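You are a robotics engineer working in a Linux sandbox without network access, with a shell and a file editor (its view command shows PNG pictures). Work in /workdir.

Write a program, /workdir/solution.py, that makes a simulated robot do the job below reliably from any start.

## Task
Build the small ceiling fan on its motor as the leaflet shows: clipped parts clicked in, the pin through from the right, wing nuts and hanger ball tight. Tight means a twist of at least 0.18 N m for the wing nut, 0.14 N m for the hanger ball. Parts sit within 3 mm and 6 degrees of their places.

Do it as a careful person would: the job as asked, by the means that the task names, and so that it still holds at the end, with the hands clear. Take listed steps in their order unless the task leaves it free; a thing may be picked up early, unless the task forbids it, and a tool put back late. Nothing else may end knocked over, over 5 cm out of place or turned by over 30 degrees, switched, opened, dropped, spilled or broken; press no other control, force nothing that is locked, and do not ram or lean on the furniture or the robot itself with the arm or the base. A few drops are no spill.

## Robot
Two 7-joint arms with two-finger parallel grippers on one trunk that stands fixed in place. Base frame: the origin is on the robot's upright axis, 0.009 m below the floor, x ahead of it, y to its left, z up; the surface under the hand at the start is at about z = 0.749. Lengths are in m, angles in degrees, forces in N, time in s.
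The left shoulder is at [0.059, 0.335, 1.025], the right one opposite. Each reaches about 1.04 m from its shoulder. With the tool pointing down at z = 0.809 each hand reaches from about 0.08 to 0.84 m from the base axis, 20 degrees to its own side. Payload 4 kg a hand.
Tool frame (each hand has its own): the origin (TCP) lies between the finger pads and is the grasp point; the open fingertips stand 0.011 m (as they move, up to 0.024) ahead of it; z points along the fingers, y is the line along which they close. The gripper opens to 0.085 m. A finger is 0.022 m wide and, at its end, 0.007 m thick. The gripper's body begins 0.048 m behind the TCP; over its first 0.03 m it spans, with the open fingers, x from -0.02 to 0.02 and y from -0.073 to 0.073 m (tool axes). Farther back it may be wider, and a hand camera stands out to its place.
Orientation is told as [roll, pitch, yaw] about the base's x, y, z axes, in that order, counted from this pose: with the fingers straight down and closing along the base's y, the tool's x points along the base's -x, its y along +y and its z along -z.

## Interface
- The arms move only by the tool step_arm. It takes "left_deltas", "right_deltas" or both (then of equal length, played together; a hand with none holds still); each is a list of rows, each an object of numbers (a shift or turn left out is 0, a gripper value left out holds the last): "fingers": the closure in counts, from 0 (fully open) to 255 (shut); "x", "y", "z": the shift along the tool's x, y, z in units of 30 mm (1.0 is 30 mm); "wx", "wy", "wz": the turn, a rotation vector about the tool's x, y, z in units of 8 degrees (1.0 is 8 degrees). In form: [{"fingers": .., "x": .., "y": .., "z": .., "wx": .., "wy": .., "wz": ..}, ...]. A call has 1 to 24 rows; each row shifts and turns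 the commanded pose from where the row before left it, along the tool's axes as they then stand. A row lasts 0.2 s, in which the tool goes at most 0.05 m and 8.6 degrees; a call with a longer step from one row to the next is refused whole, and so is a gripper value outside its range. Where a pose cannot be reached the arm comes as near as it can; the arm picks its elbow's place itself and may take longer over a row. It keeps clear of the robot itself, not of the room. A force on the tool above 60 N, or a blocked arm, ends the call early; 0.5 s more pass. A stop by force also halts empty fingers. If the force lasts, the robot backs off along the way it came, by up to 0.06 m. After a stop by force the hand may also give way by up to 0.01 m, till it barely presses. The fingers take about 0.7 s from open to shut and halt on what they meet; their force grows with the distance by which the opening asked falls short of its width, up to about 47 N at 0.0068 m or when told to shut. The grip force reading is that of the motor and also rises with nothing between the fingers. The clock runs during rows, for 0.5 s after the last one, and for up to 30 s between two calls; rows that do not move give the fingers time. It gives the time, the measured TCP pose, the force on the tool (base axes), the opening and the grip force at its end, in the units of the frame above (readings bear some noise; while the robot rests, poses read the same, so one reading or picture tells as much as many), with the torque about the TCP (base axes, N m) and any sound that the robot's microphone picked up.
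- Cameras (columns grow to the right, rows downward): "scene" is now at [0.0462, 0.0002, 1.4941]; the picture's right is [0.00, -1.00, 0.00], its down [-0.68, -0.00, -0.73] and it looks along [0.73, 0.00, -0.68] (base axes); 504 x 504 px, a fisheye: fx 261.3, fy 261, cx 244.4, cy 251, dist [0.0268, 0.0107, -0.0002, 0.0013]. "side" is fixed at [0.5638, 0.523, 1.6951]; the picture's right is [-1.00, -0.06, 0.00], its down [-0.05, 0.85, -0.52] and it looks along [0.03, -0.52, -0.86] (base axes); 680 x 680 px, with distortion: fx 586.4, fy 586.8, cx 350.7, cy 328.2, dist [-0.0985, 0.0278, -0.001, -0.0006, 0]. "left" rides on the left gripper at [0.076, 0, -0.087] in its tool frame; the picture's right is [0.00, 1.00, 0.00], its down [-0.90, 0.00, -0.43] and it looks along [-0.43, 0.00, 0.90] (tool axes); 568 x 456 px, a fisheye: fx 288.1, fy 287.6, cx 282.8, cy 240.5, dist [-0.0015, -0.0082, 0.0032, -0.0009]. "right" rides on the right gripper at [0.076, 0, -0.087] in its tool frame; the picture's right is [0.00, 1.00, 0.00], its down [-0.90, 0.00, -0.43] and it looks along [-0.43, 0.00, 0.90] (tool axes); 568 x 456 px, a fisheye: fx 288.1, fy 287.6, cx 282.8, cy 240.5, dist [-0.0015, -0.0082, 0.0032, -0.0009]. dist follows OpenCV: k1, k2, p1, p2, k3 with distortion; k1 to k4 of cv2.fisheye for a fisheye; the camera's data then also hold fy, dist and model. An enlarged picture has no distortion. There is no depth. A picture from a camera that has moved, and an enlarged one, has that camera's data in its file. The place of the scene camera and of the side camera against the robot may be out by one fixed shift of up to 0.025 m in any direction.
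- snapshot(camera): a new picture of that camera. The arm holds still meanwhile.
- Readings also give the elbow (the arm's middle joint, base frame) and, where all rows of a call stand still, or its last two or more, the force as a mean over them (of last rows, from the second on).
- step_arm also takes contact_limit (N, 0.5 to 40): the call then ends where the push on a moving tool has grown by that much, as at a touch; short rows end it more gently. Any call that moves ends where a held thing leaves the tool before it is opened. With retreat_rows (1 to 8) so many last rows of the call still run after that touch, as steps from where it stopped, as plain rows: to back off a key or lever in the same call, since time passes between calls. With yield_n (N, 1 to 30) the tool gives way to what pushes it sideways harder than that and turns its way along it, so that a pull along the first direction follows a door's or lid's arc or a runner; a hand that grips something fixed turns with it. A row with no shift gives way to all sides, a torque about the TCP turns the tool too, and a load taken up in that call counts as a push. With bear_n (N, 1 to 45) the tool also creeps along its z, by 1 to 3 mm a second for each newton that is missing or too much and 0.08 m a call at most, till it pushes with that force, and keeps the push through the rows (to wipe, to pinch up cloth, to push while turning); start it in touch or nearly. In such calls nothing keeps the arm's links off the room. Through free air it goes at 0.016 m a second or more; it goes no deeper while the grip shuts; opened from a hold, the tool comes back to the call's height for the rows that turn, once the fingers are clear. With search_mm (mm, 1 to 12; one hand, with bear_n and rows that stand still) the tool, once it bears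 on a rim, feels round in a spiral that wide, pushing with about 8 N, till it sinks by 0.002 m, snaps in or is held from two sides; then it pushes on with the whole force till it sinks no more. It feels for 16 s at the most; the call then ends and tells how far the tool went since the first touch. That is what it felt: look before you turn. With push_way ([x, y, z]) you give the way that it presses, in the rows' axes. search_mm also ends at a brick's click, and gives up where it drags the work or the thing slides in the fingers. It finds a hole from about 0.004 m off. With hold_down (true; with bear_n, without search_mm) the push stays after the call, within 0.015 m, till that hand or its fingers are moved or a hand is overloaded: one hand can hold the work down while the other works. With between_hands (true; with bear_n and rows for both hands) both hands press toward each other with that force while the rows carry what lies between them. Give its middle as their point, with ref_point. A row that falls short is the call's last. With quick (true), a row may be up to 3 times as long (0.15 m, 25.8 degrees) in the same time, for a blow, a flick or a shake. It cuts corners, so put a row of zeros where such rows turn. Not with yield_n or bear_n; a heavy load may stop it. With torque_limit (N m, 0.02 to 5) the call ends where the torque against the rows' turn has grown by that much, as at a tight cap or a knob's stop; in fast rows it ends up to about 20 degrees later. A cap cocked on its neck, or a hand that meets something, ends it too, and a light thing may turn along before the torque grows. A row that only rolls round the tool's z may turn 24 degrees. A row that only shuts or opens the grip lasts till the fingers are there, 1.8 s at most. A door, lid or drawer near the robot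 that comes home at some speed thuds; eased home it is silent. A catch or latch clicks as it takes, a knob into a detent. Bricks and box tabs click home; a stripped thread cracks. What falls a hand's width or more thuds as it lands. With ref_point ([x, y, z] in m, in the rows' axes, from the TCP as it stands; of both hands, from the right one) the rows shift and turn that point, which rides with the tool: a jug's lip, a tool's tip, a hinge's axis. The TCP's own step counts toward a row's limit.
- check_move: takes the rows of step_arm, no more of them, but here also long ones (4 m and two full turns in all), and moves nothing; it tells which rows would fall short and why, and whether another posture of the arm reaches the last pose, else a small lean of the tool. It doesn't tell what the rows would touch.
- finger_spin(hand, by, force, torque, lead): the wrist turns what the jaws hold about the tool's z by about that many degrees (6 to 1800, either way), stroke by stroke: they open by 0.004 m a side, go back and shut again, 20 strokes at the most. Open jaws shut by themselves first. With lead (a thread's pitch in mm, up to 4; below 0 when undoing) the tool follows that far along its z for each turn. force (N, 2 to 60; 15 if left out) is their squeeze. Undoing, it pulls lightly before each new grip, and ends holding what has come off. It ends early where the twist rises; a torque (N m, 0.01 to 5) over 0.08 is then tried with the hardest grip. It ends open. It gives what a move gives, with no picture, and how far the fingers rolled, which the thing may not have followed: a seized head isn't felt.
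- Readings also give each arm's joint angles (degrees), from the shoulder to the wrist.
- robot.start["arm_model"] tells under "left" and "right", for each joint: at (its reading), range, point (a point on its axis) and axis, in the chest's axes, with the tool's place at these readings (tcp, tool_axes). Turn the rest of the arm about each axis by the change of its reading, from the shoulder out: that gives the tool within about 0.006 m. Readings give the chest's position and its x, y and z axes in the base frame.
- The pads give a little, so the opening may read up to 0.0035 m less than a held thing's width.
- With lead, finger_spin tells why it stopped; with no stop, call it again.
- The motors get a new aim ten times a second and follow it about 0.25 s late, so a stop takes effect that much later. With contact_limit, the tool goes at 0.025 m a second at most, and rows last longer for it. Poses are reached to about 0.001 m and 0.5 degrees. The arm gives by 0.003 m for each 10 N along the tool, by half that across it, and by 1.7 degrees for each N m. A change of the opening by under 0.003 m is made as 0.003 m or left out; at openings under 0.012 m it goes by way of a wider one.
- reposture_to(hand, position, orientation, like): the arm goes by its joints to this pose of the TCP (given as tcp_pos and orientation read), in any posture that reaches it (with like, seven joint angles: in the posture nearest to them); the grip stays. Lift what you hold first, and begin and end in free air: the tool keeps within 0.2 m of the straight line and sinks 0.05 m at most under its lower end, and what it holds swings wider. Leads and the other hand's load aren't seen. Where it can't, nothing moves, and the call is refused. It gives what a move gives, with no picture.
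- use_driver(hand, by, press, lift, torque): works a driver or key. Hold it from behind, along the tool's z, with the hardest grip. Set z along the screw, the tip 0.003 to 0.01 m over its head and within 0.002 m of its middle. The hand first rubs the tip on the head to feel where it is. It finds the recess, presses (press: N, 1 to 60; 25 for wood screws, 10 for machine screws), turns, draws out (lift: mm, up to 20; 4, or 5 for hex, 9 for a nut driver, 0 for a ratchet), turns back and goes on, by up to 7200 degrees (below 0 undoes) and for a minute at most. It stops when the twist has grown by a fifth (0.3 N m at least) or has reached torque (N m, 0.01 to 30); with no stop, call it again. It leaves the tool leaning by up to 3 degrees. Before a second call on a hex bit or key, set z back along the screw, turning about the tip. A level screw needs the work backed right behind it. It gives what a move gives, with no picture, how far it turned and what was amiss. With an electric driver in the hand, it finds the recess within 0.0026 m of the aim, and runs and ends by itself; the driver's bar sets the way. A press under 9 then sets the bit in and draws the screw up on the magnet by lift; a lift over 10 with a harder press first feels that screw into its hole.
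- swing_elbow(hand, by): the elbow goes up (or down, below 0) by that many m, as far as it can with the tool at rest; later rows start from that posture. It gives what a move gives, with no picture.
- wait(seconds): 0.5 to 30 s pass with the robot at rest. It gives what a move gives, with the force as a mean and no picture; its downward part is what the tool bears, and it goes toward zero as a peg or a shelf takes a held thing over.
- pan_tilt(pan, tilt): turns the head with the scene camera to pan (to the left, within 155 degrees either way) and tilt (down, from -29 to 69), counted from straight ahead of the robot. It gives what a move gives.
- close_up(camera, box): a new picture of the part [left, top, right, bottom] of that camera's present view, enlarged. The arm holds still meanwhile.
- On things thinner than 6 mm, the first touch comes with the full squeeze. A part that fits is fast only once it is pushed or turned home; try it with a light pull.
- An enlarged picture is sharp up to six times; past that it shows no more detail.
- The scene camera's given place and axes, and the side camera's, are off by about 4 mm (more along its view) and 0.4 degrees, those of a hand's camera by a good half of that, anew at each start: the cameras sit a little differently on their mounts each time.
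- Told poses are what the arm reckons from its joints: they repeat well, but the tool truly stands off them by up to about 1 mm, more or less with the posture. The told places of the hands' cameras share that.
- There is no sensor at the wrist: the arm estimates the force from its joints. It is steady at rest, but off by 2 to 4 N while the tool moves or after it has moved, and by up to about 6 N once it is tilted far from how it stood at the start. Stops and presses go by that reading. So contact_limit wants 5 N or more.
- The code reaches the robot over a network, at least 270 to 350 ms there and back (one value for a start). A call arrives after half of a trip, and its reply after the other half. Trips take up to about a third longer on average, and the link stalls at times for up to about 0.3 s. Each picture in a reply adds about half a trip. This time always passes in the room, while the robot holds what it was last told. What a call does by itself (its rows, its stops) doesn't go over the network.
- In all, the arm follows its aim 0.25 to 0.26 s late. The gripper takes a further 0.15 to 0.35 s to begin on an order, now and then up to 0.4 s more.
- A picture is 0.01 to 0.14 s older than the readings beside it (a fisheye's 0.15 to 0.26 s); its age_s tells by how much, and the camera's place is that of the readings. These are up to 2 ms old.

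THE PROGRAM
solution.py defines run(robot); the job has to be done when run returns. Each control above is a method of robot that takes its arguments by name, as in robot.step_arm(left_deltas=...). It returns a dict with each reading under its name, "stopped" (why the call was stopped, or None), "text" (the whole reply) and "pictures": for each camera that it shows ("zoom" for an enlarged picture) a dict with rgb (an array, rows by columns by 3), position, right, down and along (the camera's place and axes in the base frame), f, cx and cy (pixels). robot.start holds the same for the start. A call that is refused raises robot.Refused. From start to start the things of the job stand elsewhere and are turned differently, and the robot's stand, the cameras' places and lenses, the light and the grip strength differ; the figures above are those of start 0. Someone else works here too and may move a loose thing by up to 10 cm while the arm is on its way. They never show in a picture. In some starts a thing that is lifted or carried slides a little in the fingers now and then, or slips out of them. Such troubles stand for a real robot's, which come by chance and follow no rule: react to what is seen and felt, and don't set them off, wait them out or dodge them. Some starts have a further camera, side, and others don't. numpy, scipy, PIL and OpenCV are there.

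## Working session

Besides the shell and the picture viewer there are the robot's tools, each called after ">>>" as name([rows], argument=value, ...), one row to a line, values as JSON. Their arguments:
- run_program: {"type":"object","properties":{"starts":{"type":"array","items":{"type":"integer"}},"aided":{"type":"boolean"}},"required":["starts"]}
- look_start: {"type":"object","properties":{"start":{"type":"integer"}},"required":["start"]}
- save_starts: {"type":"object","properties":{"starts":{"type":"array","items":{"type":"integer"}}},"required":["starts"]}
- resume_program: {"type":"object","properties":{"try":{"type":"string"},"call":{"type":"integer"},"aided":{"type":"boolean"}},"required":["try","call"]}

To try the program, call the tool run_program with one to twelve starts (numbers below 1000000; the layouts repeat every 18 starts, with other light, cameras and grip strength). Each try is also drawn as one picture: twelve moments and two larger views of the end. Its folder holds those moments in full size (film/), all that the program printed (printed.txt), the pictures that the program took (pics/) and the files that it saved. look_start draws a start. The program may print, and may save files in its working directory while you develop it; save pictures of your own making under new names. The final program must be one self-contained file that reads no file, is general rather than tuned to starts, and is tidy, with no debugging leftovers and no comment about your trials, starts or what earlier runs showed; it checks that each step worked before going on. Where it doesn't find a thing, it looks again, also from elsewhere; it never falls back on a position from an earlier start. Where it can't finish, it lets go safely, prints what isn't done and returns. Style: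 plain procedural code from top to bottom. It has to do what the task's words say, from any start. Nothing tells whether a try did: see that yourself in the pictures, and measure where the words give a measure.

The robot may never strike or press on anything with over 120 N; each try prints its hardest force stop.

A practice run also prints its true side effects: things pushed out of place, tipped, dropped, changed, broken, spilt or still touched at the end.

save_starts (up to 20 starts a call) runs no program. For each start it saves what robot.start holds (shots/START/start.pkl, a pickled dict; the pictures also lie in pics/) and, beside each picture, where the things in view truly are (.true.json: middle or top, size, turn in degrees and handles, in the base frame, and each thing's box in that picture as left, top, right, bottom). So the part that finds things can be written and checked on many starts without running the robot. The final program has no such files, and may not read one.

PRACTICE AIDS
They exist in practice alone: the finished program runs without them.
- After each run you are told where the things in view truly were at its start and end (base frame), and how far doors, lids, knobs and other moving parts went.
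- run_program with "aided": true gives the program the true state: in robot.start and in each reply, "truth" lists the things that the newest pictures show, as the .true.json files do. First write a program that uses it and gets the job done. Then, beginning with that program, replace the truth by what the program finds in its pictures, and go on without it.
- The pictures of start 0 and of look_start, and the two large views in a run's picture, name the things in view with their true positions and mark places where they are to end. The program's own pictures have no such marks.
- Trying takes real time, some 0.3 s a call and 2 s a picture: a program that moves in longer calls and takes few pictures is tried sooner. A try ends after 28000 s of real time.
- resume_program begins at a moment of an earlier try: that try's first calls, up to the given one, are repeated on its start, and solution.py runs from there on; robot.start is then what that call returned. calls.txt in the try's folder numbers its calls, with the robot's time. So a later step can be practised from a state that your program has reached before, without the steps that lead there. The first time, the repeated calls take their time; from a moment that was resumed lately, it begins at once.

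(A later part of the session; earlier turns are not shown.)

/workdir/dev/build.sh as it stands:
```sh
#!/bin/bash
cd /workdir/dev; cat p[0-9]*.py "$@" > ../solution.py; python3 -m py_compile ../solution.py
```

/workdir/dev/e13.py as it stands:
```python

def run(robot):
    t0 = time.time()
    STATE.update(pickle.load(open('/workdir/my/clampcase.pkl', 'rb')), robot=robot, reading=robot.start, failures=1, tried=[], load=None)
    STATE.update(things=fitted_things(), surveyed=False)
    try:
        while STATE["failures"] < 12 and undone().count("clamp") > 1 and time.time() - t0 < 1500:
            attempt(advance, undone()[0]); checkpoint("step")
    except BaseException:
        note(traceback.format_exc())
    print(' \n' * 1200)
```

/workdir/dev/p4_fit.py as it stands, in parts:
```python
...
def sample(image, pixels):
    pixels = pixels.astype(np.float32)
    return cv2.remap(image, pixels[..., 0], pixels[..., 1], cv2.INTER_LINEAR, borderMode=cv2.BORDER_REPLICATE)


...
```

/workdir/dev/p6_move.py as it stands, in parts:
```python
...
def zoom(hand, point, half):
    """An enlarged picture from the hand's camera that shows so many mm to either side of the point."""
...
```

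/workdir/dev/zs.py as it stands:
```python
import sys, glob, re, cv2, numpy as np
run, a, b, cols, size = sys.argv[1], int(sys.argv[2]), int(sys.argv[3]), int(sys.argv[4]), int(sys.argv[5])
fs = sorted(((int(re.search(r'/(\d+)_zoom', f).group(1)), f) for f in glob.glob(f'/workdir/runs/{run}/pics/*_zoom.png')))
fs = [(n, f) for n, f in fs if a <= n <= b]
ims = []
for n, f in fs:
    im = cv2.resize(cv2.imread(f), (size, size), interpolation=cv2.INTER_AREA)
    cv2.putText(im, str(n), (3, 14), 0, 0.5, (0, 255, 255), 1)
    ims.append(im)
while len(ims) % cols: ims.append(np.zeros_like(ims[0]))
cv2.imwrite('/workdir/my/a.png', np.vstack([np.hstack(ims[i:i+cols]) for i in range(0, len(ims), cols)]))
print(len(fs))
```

>>> resume_program(try="067_start971764", call=646)

```text
start 971764: the program ran to its end; ended at 1451 s after 106 calls; force stops 0; side effects: none; picture: runs/070_start971764/film.png
truly, at the start (base frame, m): small blade middle [0.482, 0.211, 0.755], turned 81.0 degrees; blade clamp middle [0.782, -0.343, 0.765], turned 3.0 degrees; small blade middle [0.618, 0.24, 0.767], turned 88.0 degrees; blade clamp middle [0.773, -0.389, 0.765], turned -3.0 degrees; small blade middle [0.708, 0.237, 0.767], turned 88.0 degrees; blade clamp middle [0.774, -0.455, 0.765], turned -4.0 degrees; small blade middle [0.887, 0.24, 0.755], turned -125.0 degrees; blade clamp middle [0.773, -0.508, 0.765], turned -2.0 degrees; short downrod middle [0.625, -0.339, 0.817], turned -92.0 degrees; clevis pin middle [0.617, -0.275, 0.755], turned 75.0 degrees; yoke cover middle [0.495, -0.297, 0.776], turned -101.0 degrees; ceiling canopy middle [0.484, -0.472, 0.765], turned 146.0 degrees; wing nut middle [0.702, -0.322, 0.755], turned 70.0 degrees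; wing nut middle [0.67, -0.273, 0.757], turned -8.0 degrees; wing nut middle [0.724, -0.448, 0.755], turned -93.0 degrees; wing nut middle [0.823, -0.557, 0.755], turned 140.0 degrees
truly, at the end (base frame, m): small blade middle [0.774, -0.21, 0.804], turned -48.0 degrees; blade clamp middle [0.727, -0.16, 0.81], turned -48.0 degrees; small blade middle [0.785, 0.008, 0.804], turned 42.0 degrees; blade clamp middle [0.606, -0.154, 0.81], turned 42.0 degrees; small blade middle [0.565, 0.018, 0.804], turned 133.0 degrees; blade clamp middle [0.612, -0.033, 0.81], turned -47.0 degrees; small blade middle [0.555, -0.2, 0.804], turned -138.0 degrees; blade clamp middle [0.773, -0.508, 0.765], turned -2.0 degrees; short downrod middle [0.625, -0.339, 0.817], turned -92.0 degrees; clevis pin middle [0.617, -0.275, 0.755], turned 75.0 degrees; yoke cover middle [0.511, -0.094, 0.776], turned -163.0 degrees; ceiling canopy middle [0.484, -0.472, 0.765], turned 146.0 degrees; wing nut middle [0.702, -0.322, 0.755], turned 70.0 degrees; wing nut middle [0.67, -0.273, 0.757], turned -8.0 degrees; wing nut middle [0.724, -0.441, 0.755], turned -98.0 degrees; wing nut middle [0.823, -0.557, 0.755], turned 140.0 degrees
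d in row 7 (right hand): the held thing left the tool; the commanded pose is now the measured one.
```

```bash
cd /workdir; cp bak/067/solution.py solution.py; ./Q 069 971764 | tail -70
```

```text
cat: /workdir/runs/069_start971764/log.txt: No such file or directory
```

```bash
cd /workdir; ./Q 070 971764 | tail -40; grep -v '^ *$' runs/070_start971764/printed.txt | head; python3 dev/zs.py 070_start971764 760 900 8 190
```

```text
1 STOPPED step_arm row 7 (right hand): the held thing left the tool
1 FAILED advance (clamp) row 7 (right hand): the held thing left the tool
68 stock 0 0 () MISSING ()
77 inspect clamp False 0.84 0.43 [1.58 -0.04 -0.97] low 0.16 tilt 0.90
84 pick clamp right lean 5.00 support 0.51 shift [-0.31 -0.18 0.12]
89 shut [-0.51 -0.71 -0.29] [0.1 0.1 -0.7] 49.20 50 50.6
92 load clamp 0.35 0.59 [-0.69 -0.13 0.19] [0.13 -0.55 -0.34] w 49.20 0
97 load clamp 0.59 0.55 [-0.02 -0.05 0.04] [0.08 -0.25 -0.03] w 49.20 0
105 let go clamp 0.62 (0.36 0.53) 1.07
106 FITTED clamp [0.3 -0.62 1.07] 0.44 failures 2
Setback: stopped in row 7 (right hand): the held thing left the tool; the commanded pose is now the measured one.
10
```

View /workdir/my/a.png

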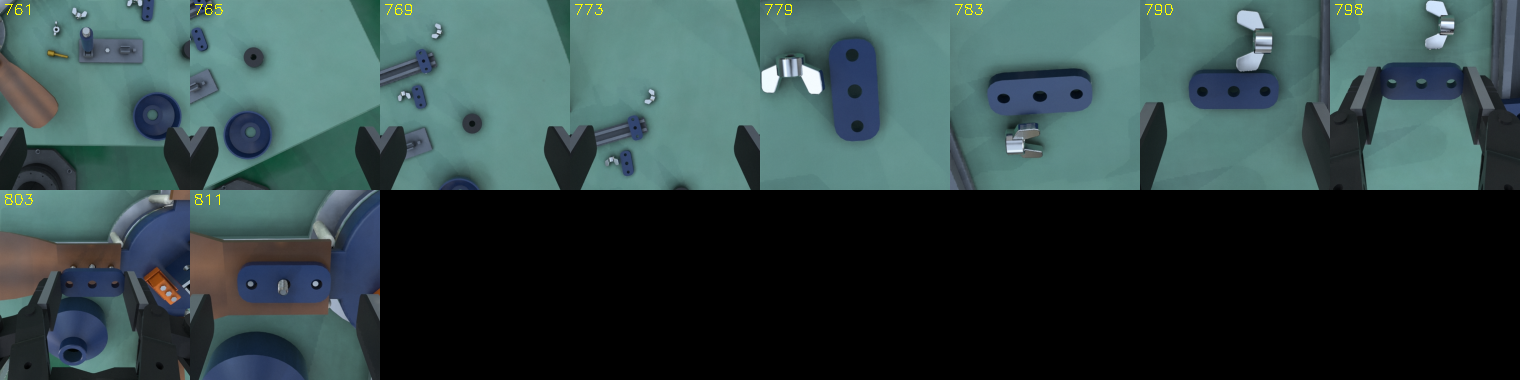

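```bash
cd /workdir; sed -n 644,660p runs/067_start971764/calls.txt; cd dev; ./build.sh x_dev.py e13.py
```

```text
644 1247.5 s step_arm
645 1248.8 s wait
646 1249.2 s close_up
647 1252.4 s step_arm
648 1253.5 s step_arm
649 1259.1 s step_arm
650 1260.4 s step_arm
651 1264.3 s step_arm
652 1266.0 s step_arm
653 1267.3 s step_arm
654 1268.7 s wait
655 1269.0 s close_up
656 1272.0 s step_arm
657 1273.2 s step_arm
658 1274.6 s wait
659 1275.0 s close_up
660 1276.8 s step_arm
```

>>> resume_program(try="067_start971764", call=656)

```text
start 971764: the program ran to its end; ended at 1545 s after 147 calls; force stops 0; side effects: none; picture: runs/071_start971764/film.png
truly, at the start (base frame, m): small blade middle [0.482, 0.211, 0.755], turned 81.0 degrees; blade clamp middle [0.782, -0.343, 0.765], turned 3.0 degrees; small blade middle [0.618, 0.24, 0.767], turned 88.0 degrees; blade clamp middle [0.773, -0.389, 0.765], turned -3.0 degrees; small blade middle [0.708, 0.237, 0.767], turned 88.0 degrees; blade clamp middle [0.774, -0.455, 0.765], turned -4.0 degrees; small blade middle [0.887, 0.24, 0.755], turned -125.0 degrees; blade clamp middle [0.773, -0.508, 0.765], turned -2.0 degrees; short downrod middle [0.625, -0.339, 0.817], turned -92.0 degrees; clevis pin middle [0.617, -0.275, 0.755], turned 75.0 degrees; yoke cover middle [0.495, -0.297, 0.776], turned -101.0 degrees; ceiling canopy middle [0.484, -0.472, 0.765], turned 146.0 degrees; wing nut middle [0.702, -0.322, 0.755], turned 70.0 degrees; wing nut middle [0.67, -0.273, 0.757], turned -8.0 degrees; wing nut middle [0.724, -0.448, 0.755], turned -93.0 degrees; wing nut middle [0.823, -0.557, 0.755], turned 140.0 degrees
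truly, at the end (base frame, m): small blade middle [0.774, -0.21, 0.804], turned -48.0 degrees; blade clamp middle [0.727, -0.16, 0.81], turned -47.0 degrees; small blade middle [0.785, 0.008, 0.804], turned 42.0 degrees; blade clamp middle [0.606, -0.154, 0.81], turned 43.0 degrees; small blade middle [0.565, 0.018, 0.804], turned 133.0 degrees; blade clamp middle [0.611, -0.032, 0.81], turned 133.0 degrees; small blade middle [0.555, -0.2, 0.804], turned -138.0 degrees; blade clamp middle [0.773, -0.508, 0.765], turned -2.0 degrees; short downrod middle [0.625, -0.339, 0.817], turned -92.0 degrees; clevis pin middle [0.617, -0.275, 0.755], turned 75.0 degrees; yoke cover middle [0.511, -0.094, 0.776], turned -163.0 degrees; ceiling canopy middle [0.484, -0.472, 0.765], turned 146.0 degrees; wing nut middle [0.702, -0.322, 0.755], turned 70.0 degrees; wing nut middle [0.67, -0.273, 0.757], turned -8.0 degrees; wing nut middle [0.724, -0.448, 0.755], turned -93.0 degrees; wing nut middle [0.823, -0.557, 0.755], turned 140.0 degrees
```

```bash
cd /workdir; cp bak/067/solution.py solution.py; R=$(ls runs | tail -1); echo $R; ./Q ${R%%_*} 971764 | tail -70
```

```text
071_start971764
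43 SOUND heard thud
66 stock 0 0 ((clamp 0.63 [148. -189. 11.])) MISSING ()
74 inspect clamp False 0.76 0.42 [1.46 -0.5 0.41] low 0.47 tilt 0.61
80 pick clamp right lean 52.00 support 0.42 shift [-0.23 -0.26 -0.01]
85 shut [0.45 -0.57 0.93] [-1.8 0.9 2.9] 21.20 48 50.9
88 load clamp UNCLEAR 0.35 0.03 [-0.07 -0.07 -0.02] [0.01 0.29 -0.03] w 21.20 0
93 load clamp UNCLEAR 0.35 0.01 [0. -0.01 -0. ] [0.01 0.01 -0.01] w 21.20 0
98 let go clamp 0.00 (0.27 0.05) inf
108 TUMBLED 0.18 0.49 (11.88 179.39)
108 inspect clamp False 0.38 0.49 [4.06 22.33 0.17] low 0.61 tilt 0.59
117 inspect clamp False 0.89 0.49 [0.16 -0.16 0.14] low 0.85 tilt 0.23
124 pick clamp right lean 0.00 support 0.57 shift [-0.23 0.49 -0. ]
129 shut [-0.54 0.02 -0.02] [0.8 -0.4 1.2] 21.20 22 50.8
132 load clamp 0.35 0.54 [-0.7 -0.55 0.6 ] [-0.23 -0.57 -0.76] w 21.20 0
138 load clamp 0.54 0.56 [-0.53 0.24 0.37] [0.18 0.09 0.15] w 21.20 0
146 let go clamp 0.65 (0.26 0.27) 0.99
147 FITTED clamp [-0.9 0.77 0.99] 0.30 failures 1
```

```bash
cd /workdir; sed -n '694,704p' runs/071_start971764/calls.txt; grep -n "^4[0-5] " runs/071_start971764/log.txt | cut -c1-220; cat > solution.py <<'E'
def run(robot):
    for k, v in robot.start.items():
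        if k.startswith("right") or k == "stopped":
            print(k, v)
    robot.snapshot(camera="right")
    robot.close_up(camera="right", box=[170, 220, 400, 450])
E
```

```text
694 1327.6 s close_up
695 1334.2 s step_arm
696 1337.9 s step_arm
697 1339.1 s step_arm
698 1345.0 s step_arm
699 1346.9 s step_arm
700 1348.2 s step_arm
701 1349.6 s wait
702 1349.9 s close_up
703 1352.0 s step_arm
704 1353.2 s step_arm
11:40 t1338    joints left [-54.  20.  21.  84.  -7.  77.   8.] [547.   0.  76.  -0.] minbend 44
12:42 t1345    joints right [ 10.  41.  32.  57. -28.  57.  16.] [650.  -0.  54.  -0.] minbend 54
13:43 t1347 SOUND heard thud
```

>>> resume_program(try="067_start971764", call=656)

```text
start 971764: the program ran to its end; ended at 1274 s after 2 calls; force stops 0; side effects: cf clamp2 is still touched; picture: runs/072_start971764/film.png
truly, at the start (base frame, m): small blade middle [0.482, 0.211, 0.755], turned 81.0 degrees; blade clamp middle [0.782, -0.343, 0.765], turned 3.0 degrees; small blade middle [0.618, 0.24, 0.767], turned 88.0 degrees; blade clamp middle [0.773, -0.389, 0.765], turned -3.0 degrees; small blade middle [0.708, 0.237, 0.767], turned 88.0 degrees; blade clamp middle [0.774, -0.455, 0.765], turned -4.0 degrees; small blade middle [0.887, 0.24, 0.755], turned -125.0 degrees; blade clamp middle [0.773, -0.508, 0.765], turned -2.0 degrees; short downrod middle [0.625, -0.339, 0.817], turned -92.0 degrees; clevis pin middle [0.617, -0.275, 0.755], turned 75.0 degrees; yoke cover middle [0.495, -0.297, 0.776], turned -101.0 degrees; ceiling canopy middle [0.484, -0.472, 0.765], turned 146.0 degrees; wing nut middle [0.702, -0.322, 0.755], turned 70.0 degrees; wing nut middle [0.67, -0.273, 0.757], turned -8.0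 degrees; wing nut middle [0.724, -0.448, 0.755], turned -93.0 degrees; wing nut middle [0.823, -0.557, 0.755], turned 140.0 degrees
truly, at the end (base frame, m): small blade middle [0.774, -0.21, 0.804], turned -48.0 degrees; blade clamp middle [0.727, -0.16, 0.81], turned -47.0 degrees; small blade middle [0.785, 0.008, 0.804], turned 42.0 degrees; blade clamp middle [0.606, -0.154, 0.81], turned 43.0 degrees; small blade middle [0.565, 0.018, 0.804], turned 133.0 degrees; blade clamp middle [0.165, -0.283, 0.96], turned -78.0 degrees; small blade middle [0.555, -0.2, 0.804], turned -138.0 degrees; blade clamp middle [0.773, -0.508, 0.765], turned -2.0 degrees; short downrod middle [0.625, -0.339, 0.817], turned -92.0 degrees; clevis pin middle [0.617, -0.275, 0.755], turned 75.0 degrees; yoke cover middle [0.511, -0.094, 0.776], turned -163.0 degrees; ceiling canopy middle [0.484, -0.472, 0.765], turned 146.0 degrees; wing nut middle [0.702, -0.322, 0.755], turned 70.0 degrees; wing nut middle [0.67, -0.273, 0.757], turned -8.0 degrees; wing nut middle [0.724, -0.448, 0.755], turned -93.0 degrees; wing nut middle [0.823, -0.557, 0.755], turned 140.0 degrees
stopped None
right_tcp_pos [0.1647, -0.2891, 0.9836]
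right_orientation [-1.0, 3.1, 100.8]
right_contact_force [0.2, -0.1, 0.6]
right_torque [-0.08, -0.02, 0.13]
right_grip_width 0.0216
right_finger_force 50.6
right_joint angles [35.1, -25.8, 2.8, 136.5, 4.7, 69.5, -113.4]
right_elbow [-0.0869, -0.4389, 1.404]
```

```bash
cd /workdir; cp bak/067/solution.py solution.py; ./P <<'E'
import cv2,glob,numpy as np
R=sorted(glob.glob('/workdir/runs/*'))[-1]
fs=['/workdir/runs/067_start971764/pics/695_zoom.png','/workdir/runs/067_start971764/pics/703_zoom.png']+glob.glob(R+'/pics/*zoom.png')
cv2.imwrite('/workdir/my/a.png',np.hstack([cv2.resize(cv2.imread(f),(500,500)) for f in fs]))
E
```

```text
(no output)
```

View /workdir/my/a.png

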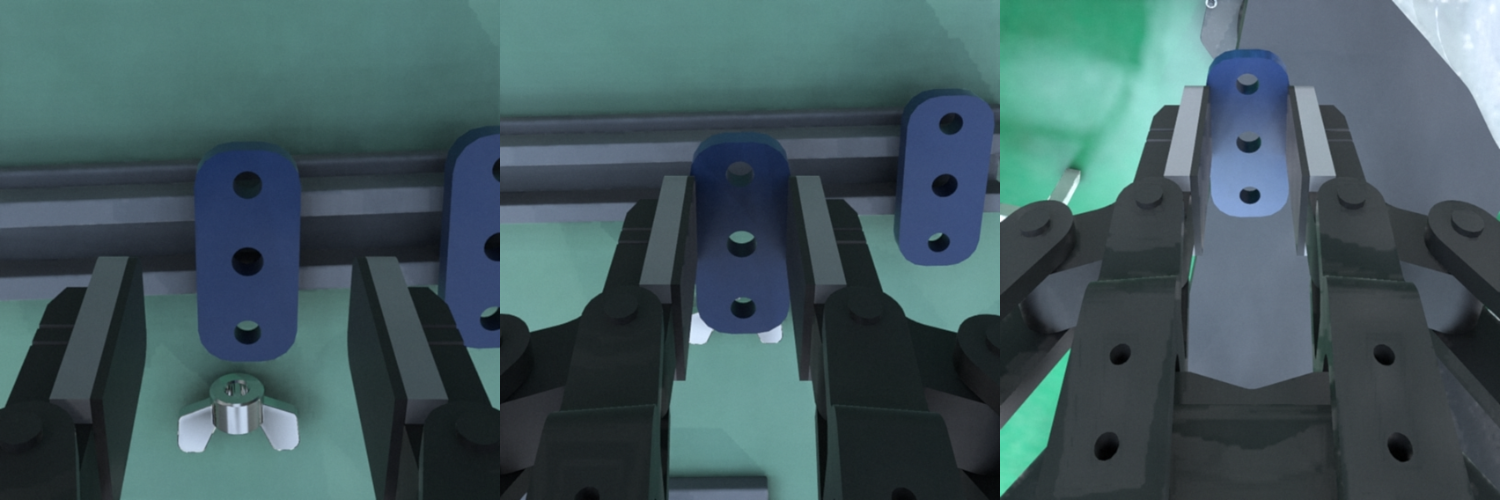

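```bash
cd /workdir; python3 dev/final.py; diff bak/067/solution.py solution.py; mkdir -p bak/073 bak/073src; cp solution.py bak/073/; cp dev/p*.py bak/073src/; python3 - <<'E'
import random,glob
used={int(d.split('start')[1]) for d in glob.glob('/workdir/runs/*')}
s=[n for n in random.Random(73).sample(range(1000,1000000),20) if n not in used][:12]; print(s,[n%18 for n in s])
E
```

```text
unused globals []
long [] lines 2110
1268c1268
<     support = refit(thing, views, scope=2)
---
>     support = refit(thing, views, scope=2) * (1.6 if name == "yoke cover" and on_seat else 1)  # blue on blue is faint
1451c1451,1452
<     best, points = (np.inf, None, None), points[np.linalg.norm(points - moved(pose, -70 * Z), axis=1) < 190]
---
>     near = [np.linalg.norm(points - moved(pose, -back * Z), axis=1) < 190 for back in (70, HAND)]
>     best, points = (np.inf, None, None), points[np.any(near, 0)]
1561c1562,1563
<     points = points[np.linalg.norm(points - courses[..., :3, 3].mean((0, 1)), axis=1) < 250]
---
>     near = np.linalg.norm(points - courses[..., :3, 3].mean((0, 1)), axis=1) < 250
>     points = points[near | (points[:, 2] > STATE["bench"][2, 3] + 70)]
1609c1611
<     name, start, floor, options = thing["name"], thing["pose"], STATE["bench"][2, 3], []
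---
>     name, start, floor, random, options = thing["name"], thing["pose"], STATE["bench"][2, 3], STATE["random"], []
1612c1614,1615
<     for hooked in STATE["random"].random(800) < (1 if name == "wing nut" else 0.6 * small):
---
>     sparse = points[around.query_ball_point(middle_of(name, pose), PARTS[name]["radius"] + 110)[::10]]
>     for hooked in random.random(800) < (1 if name == "wing nut" else 0.6 * small):
1619c1622,1623
<         tips = [tip for tip in STATE["random"].choice(touches(face, span(60), (0, 90)), 80)
---
>         free = (tip for tip in random.permutation(touches(face, span(60), (0, 90))) if room(sparse, tip, 0, 3) > 2)
>         tips = [tip for tip, _ in zip(free, range(80))
[294407, 129146, 527532, 504551, 592551, 193032, 484353, 313121, 616237, 78211, 511901, 424902] [17, 14, 6, 11, 9, 0, 9, 11, 7, 1, 17, 12]
```

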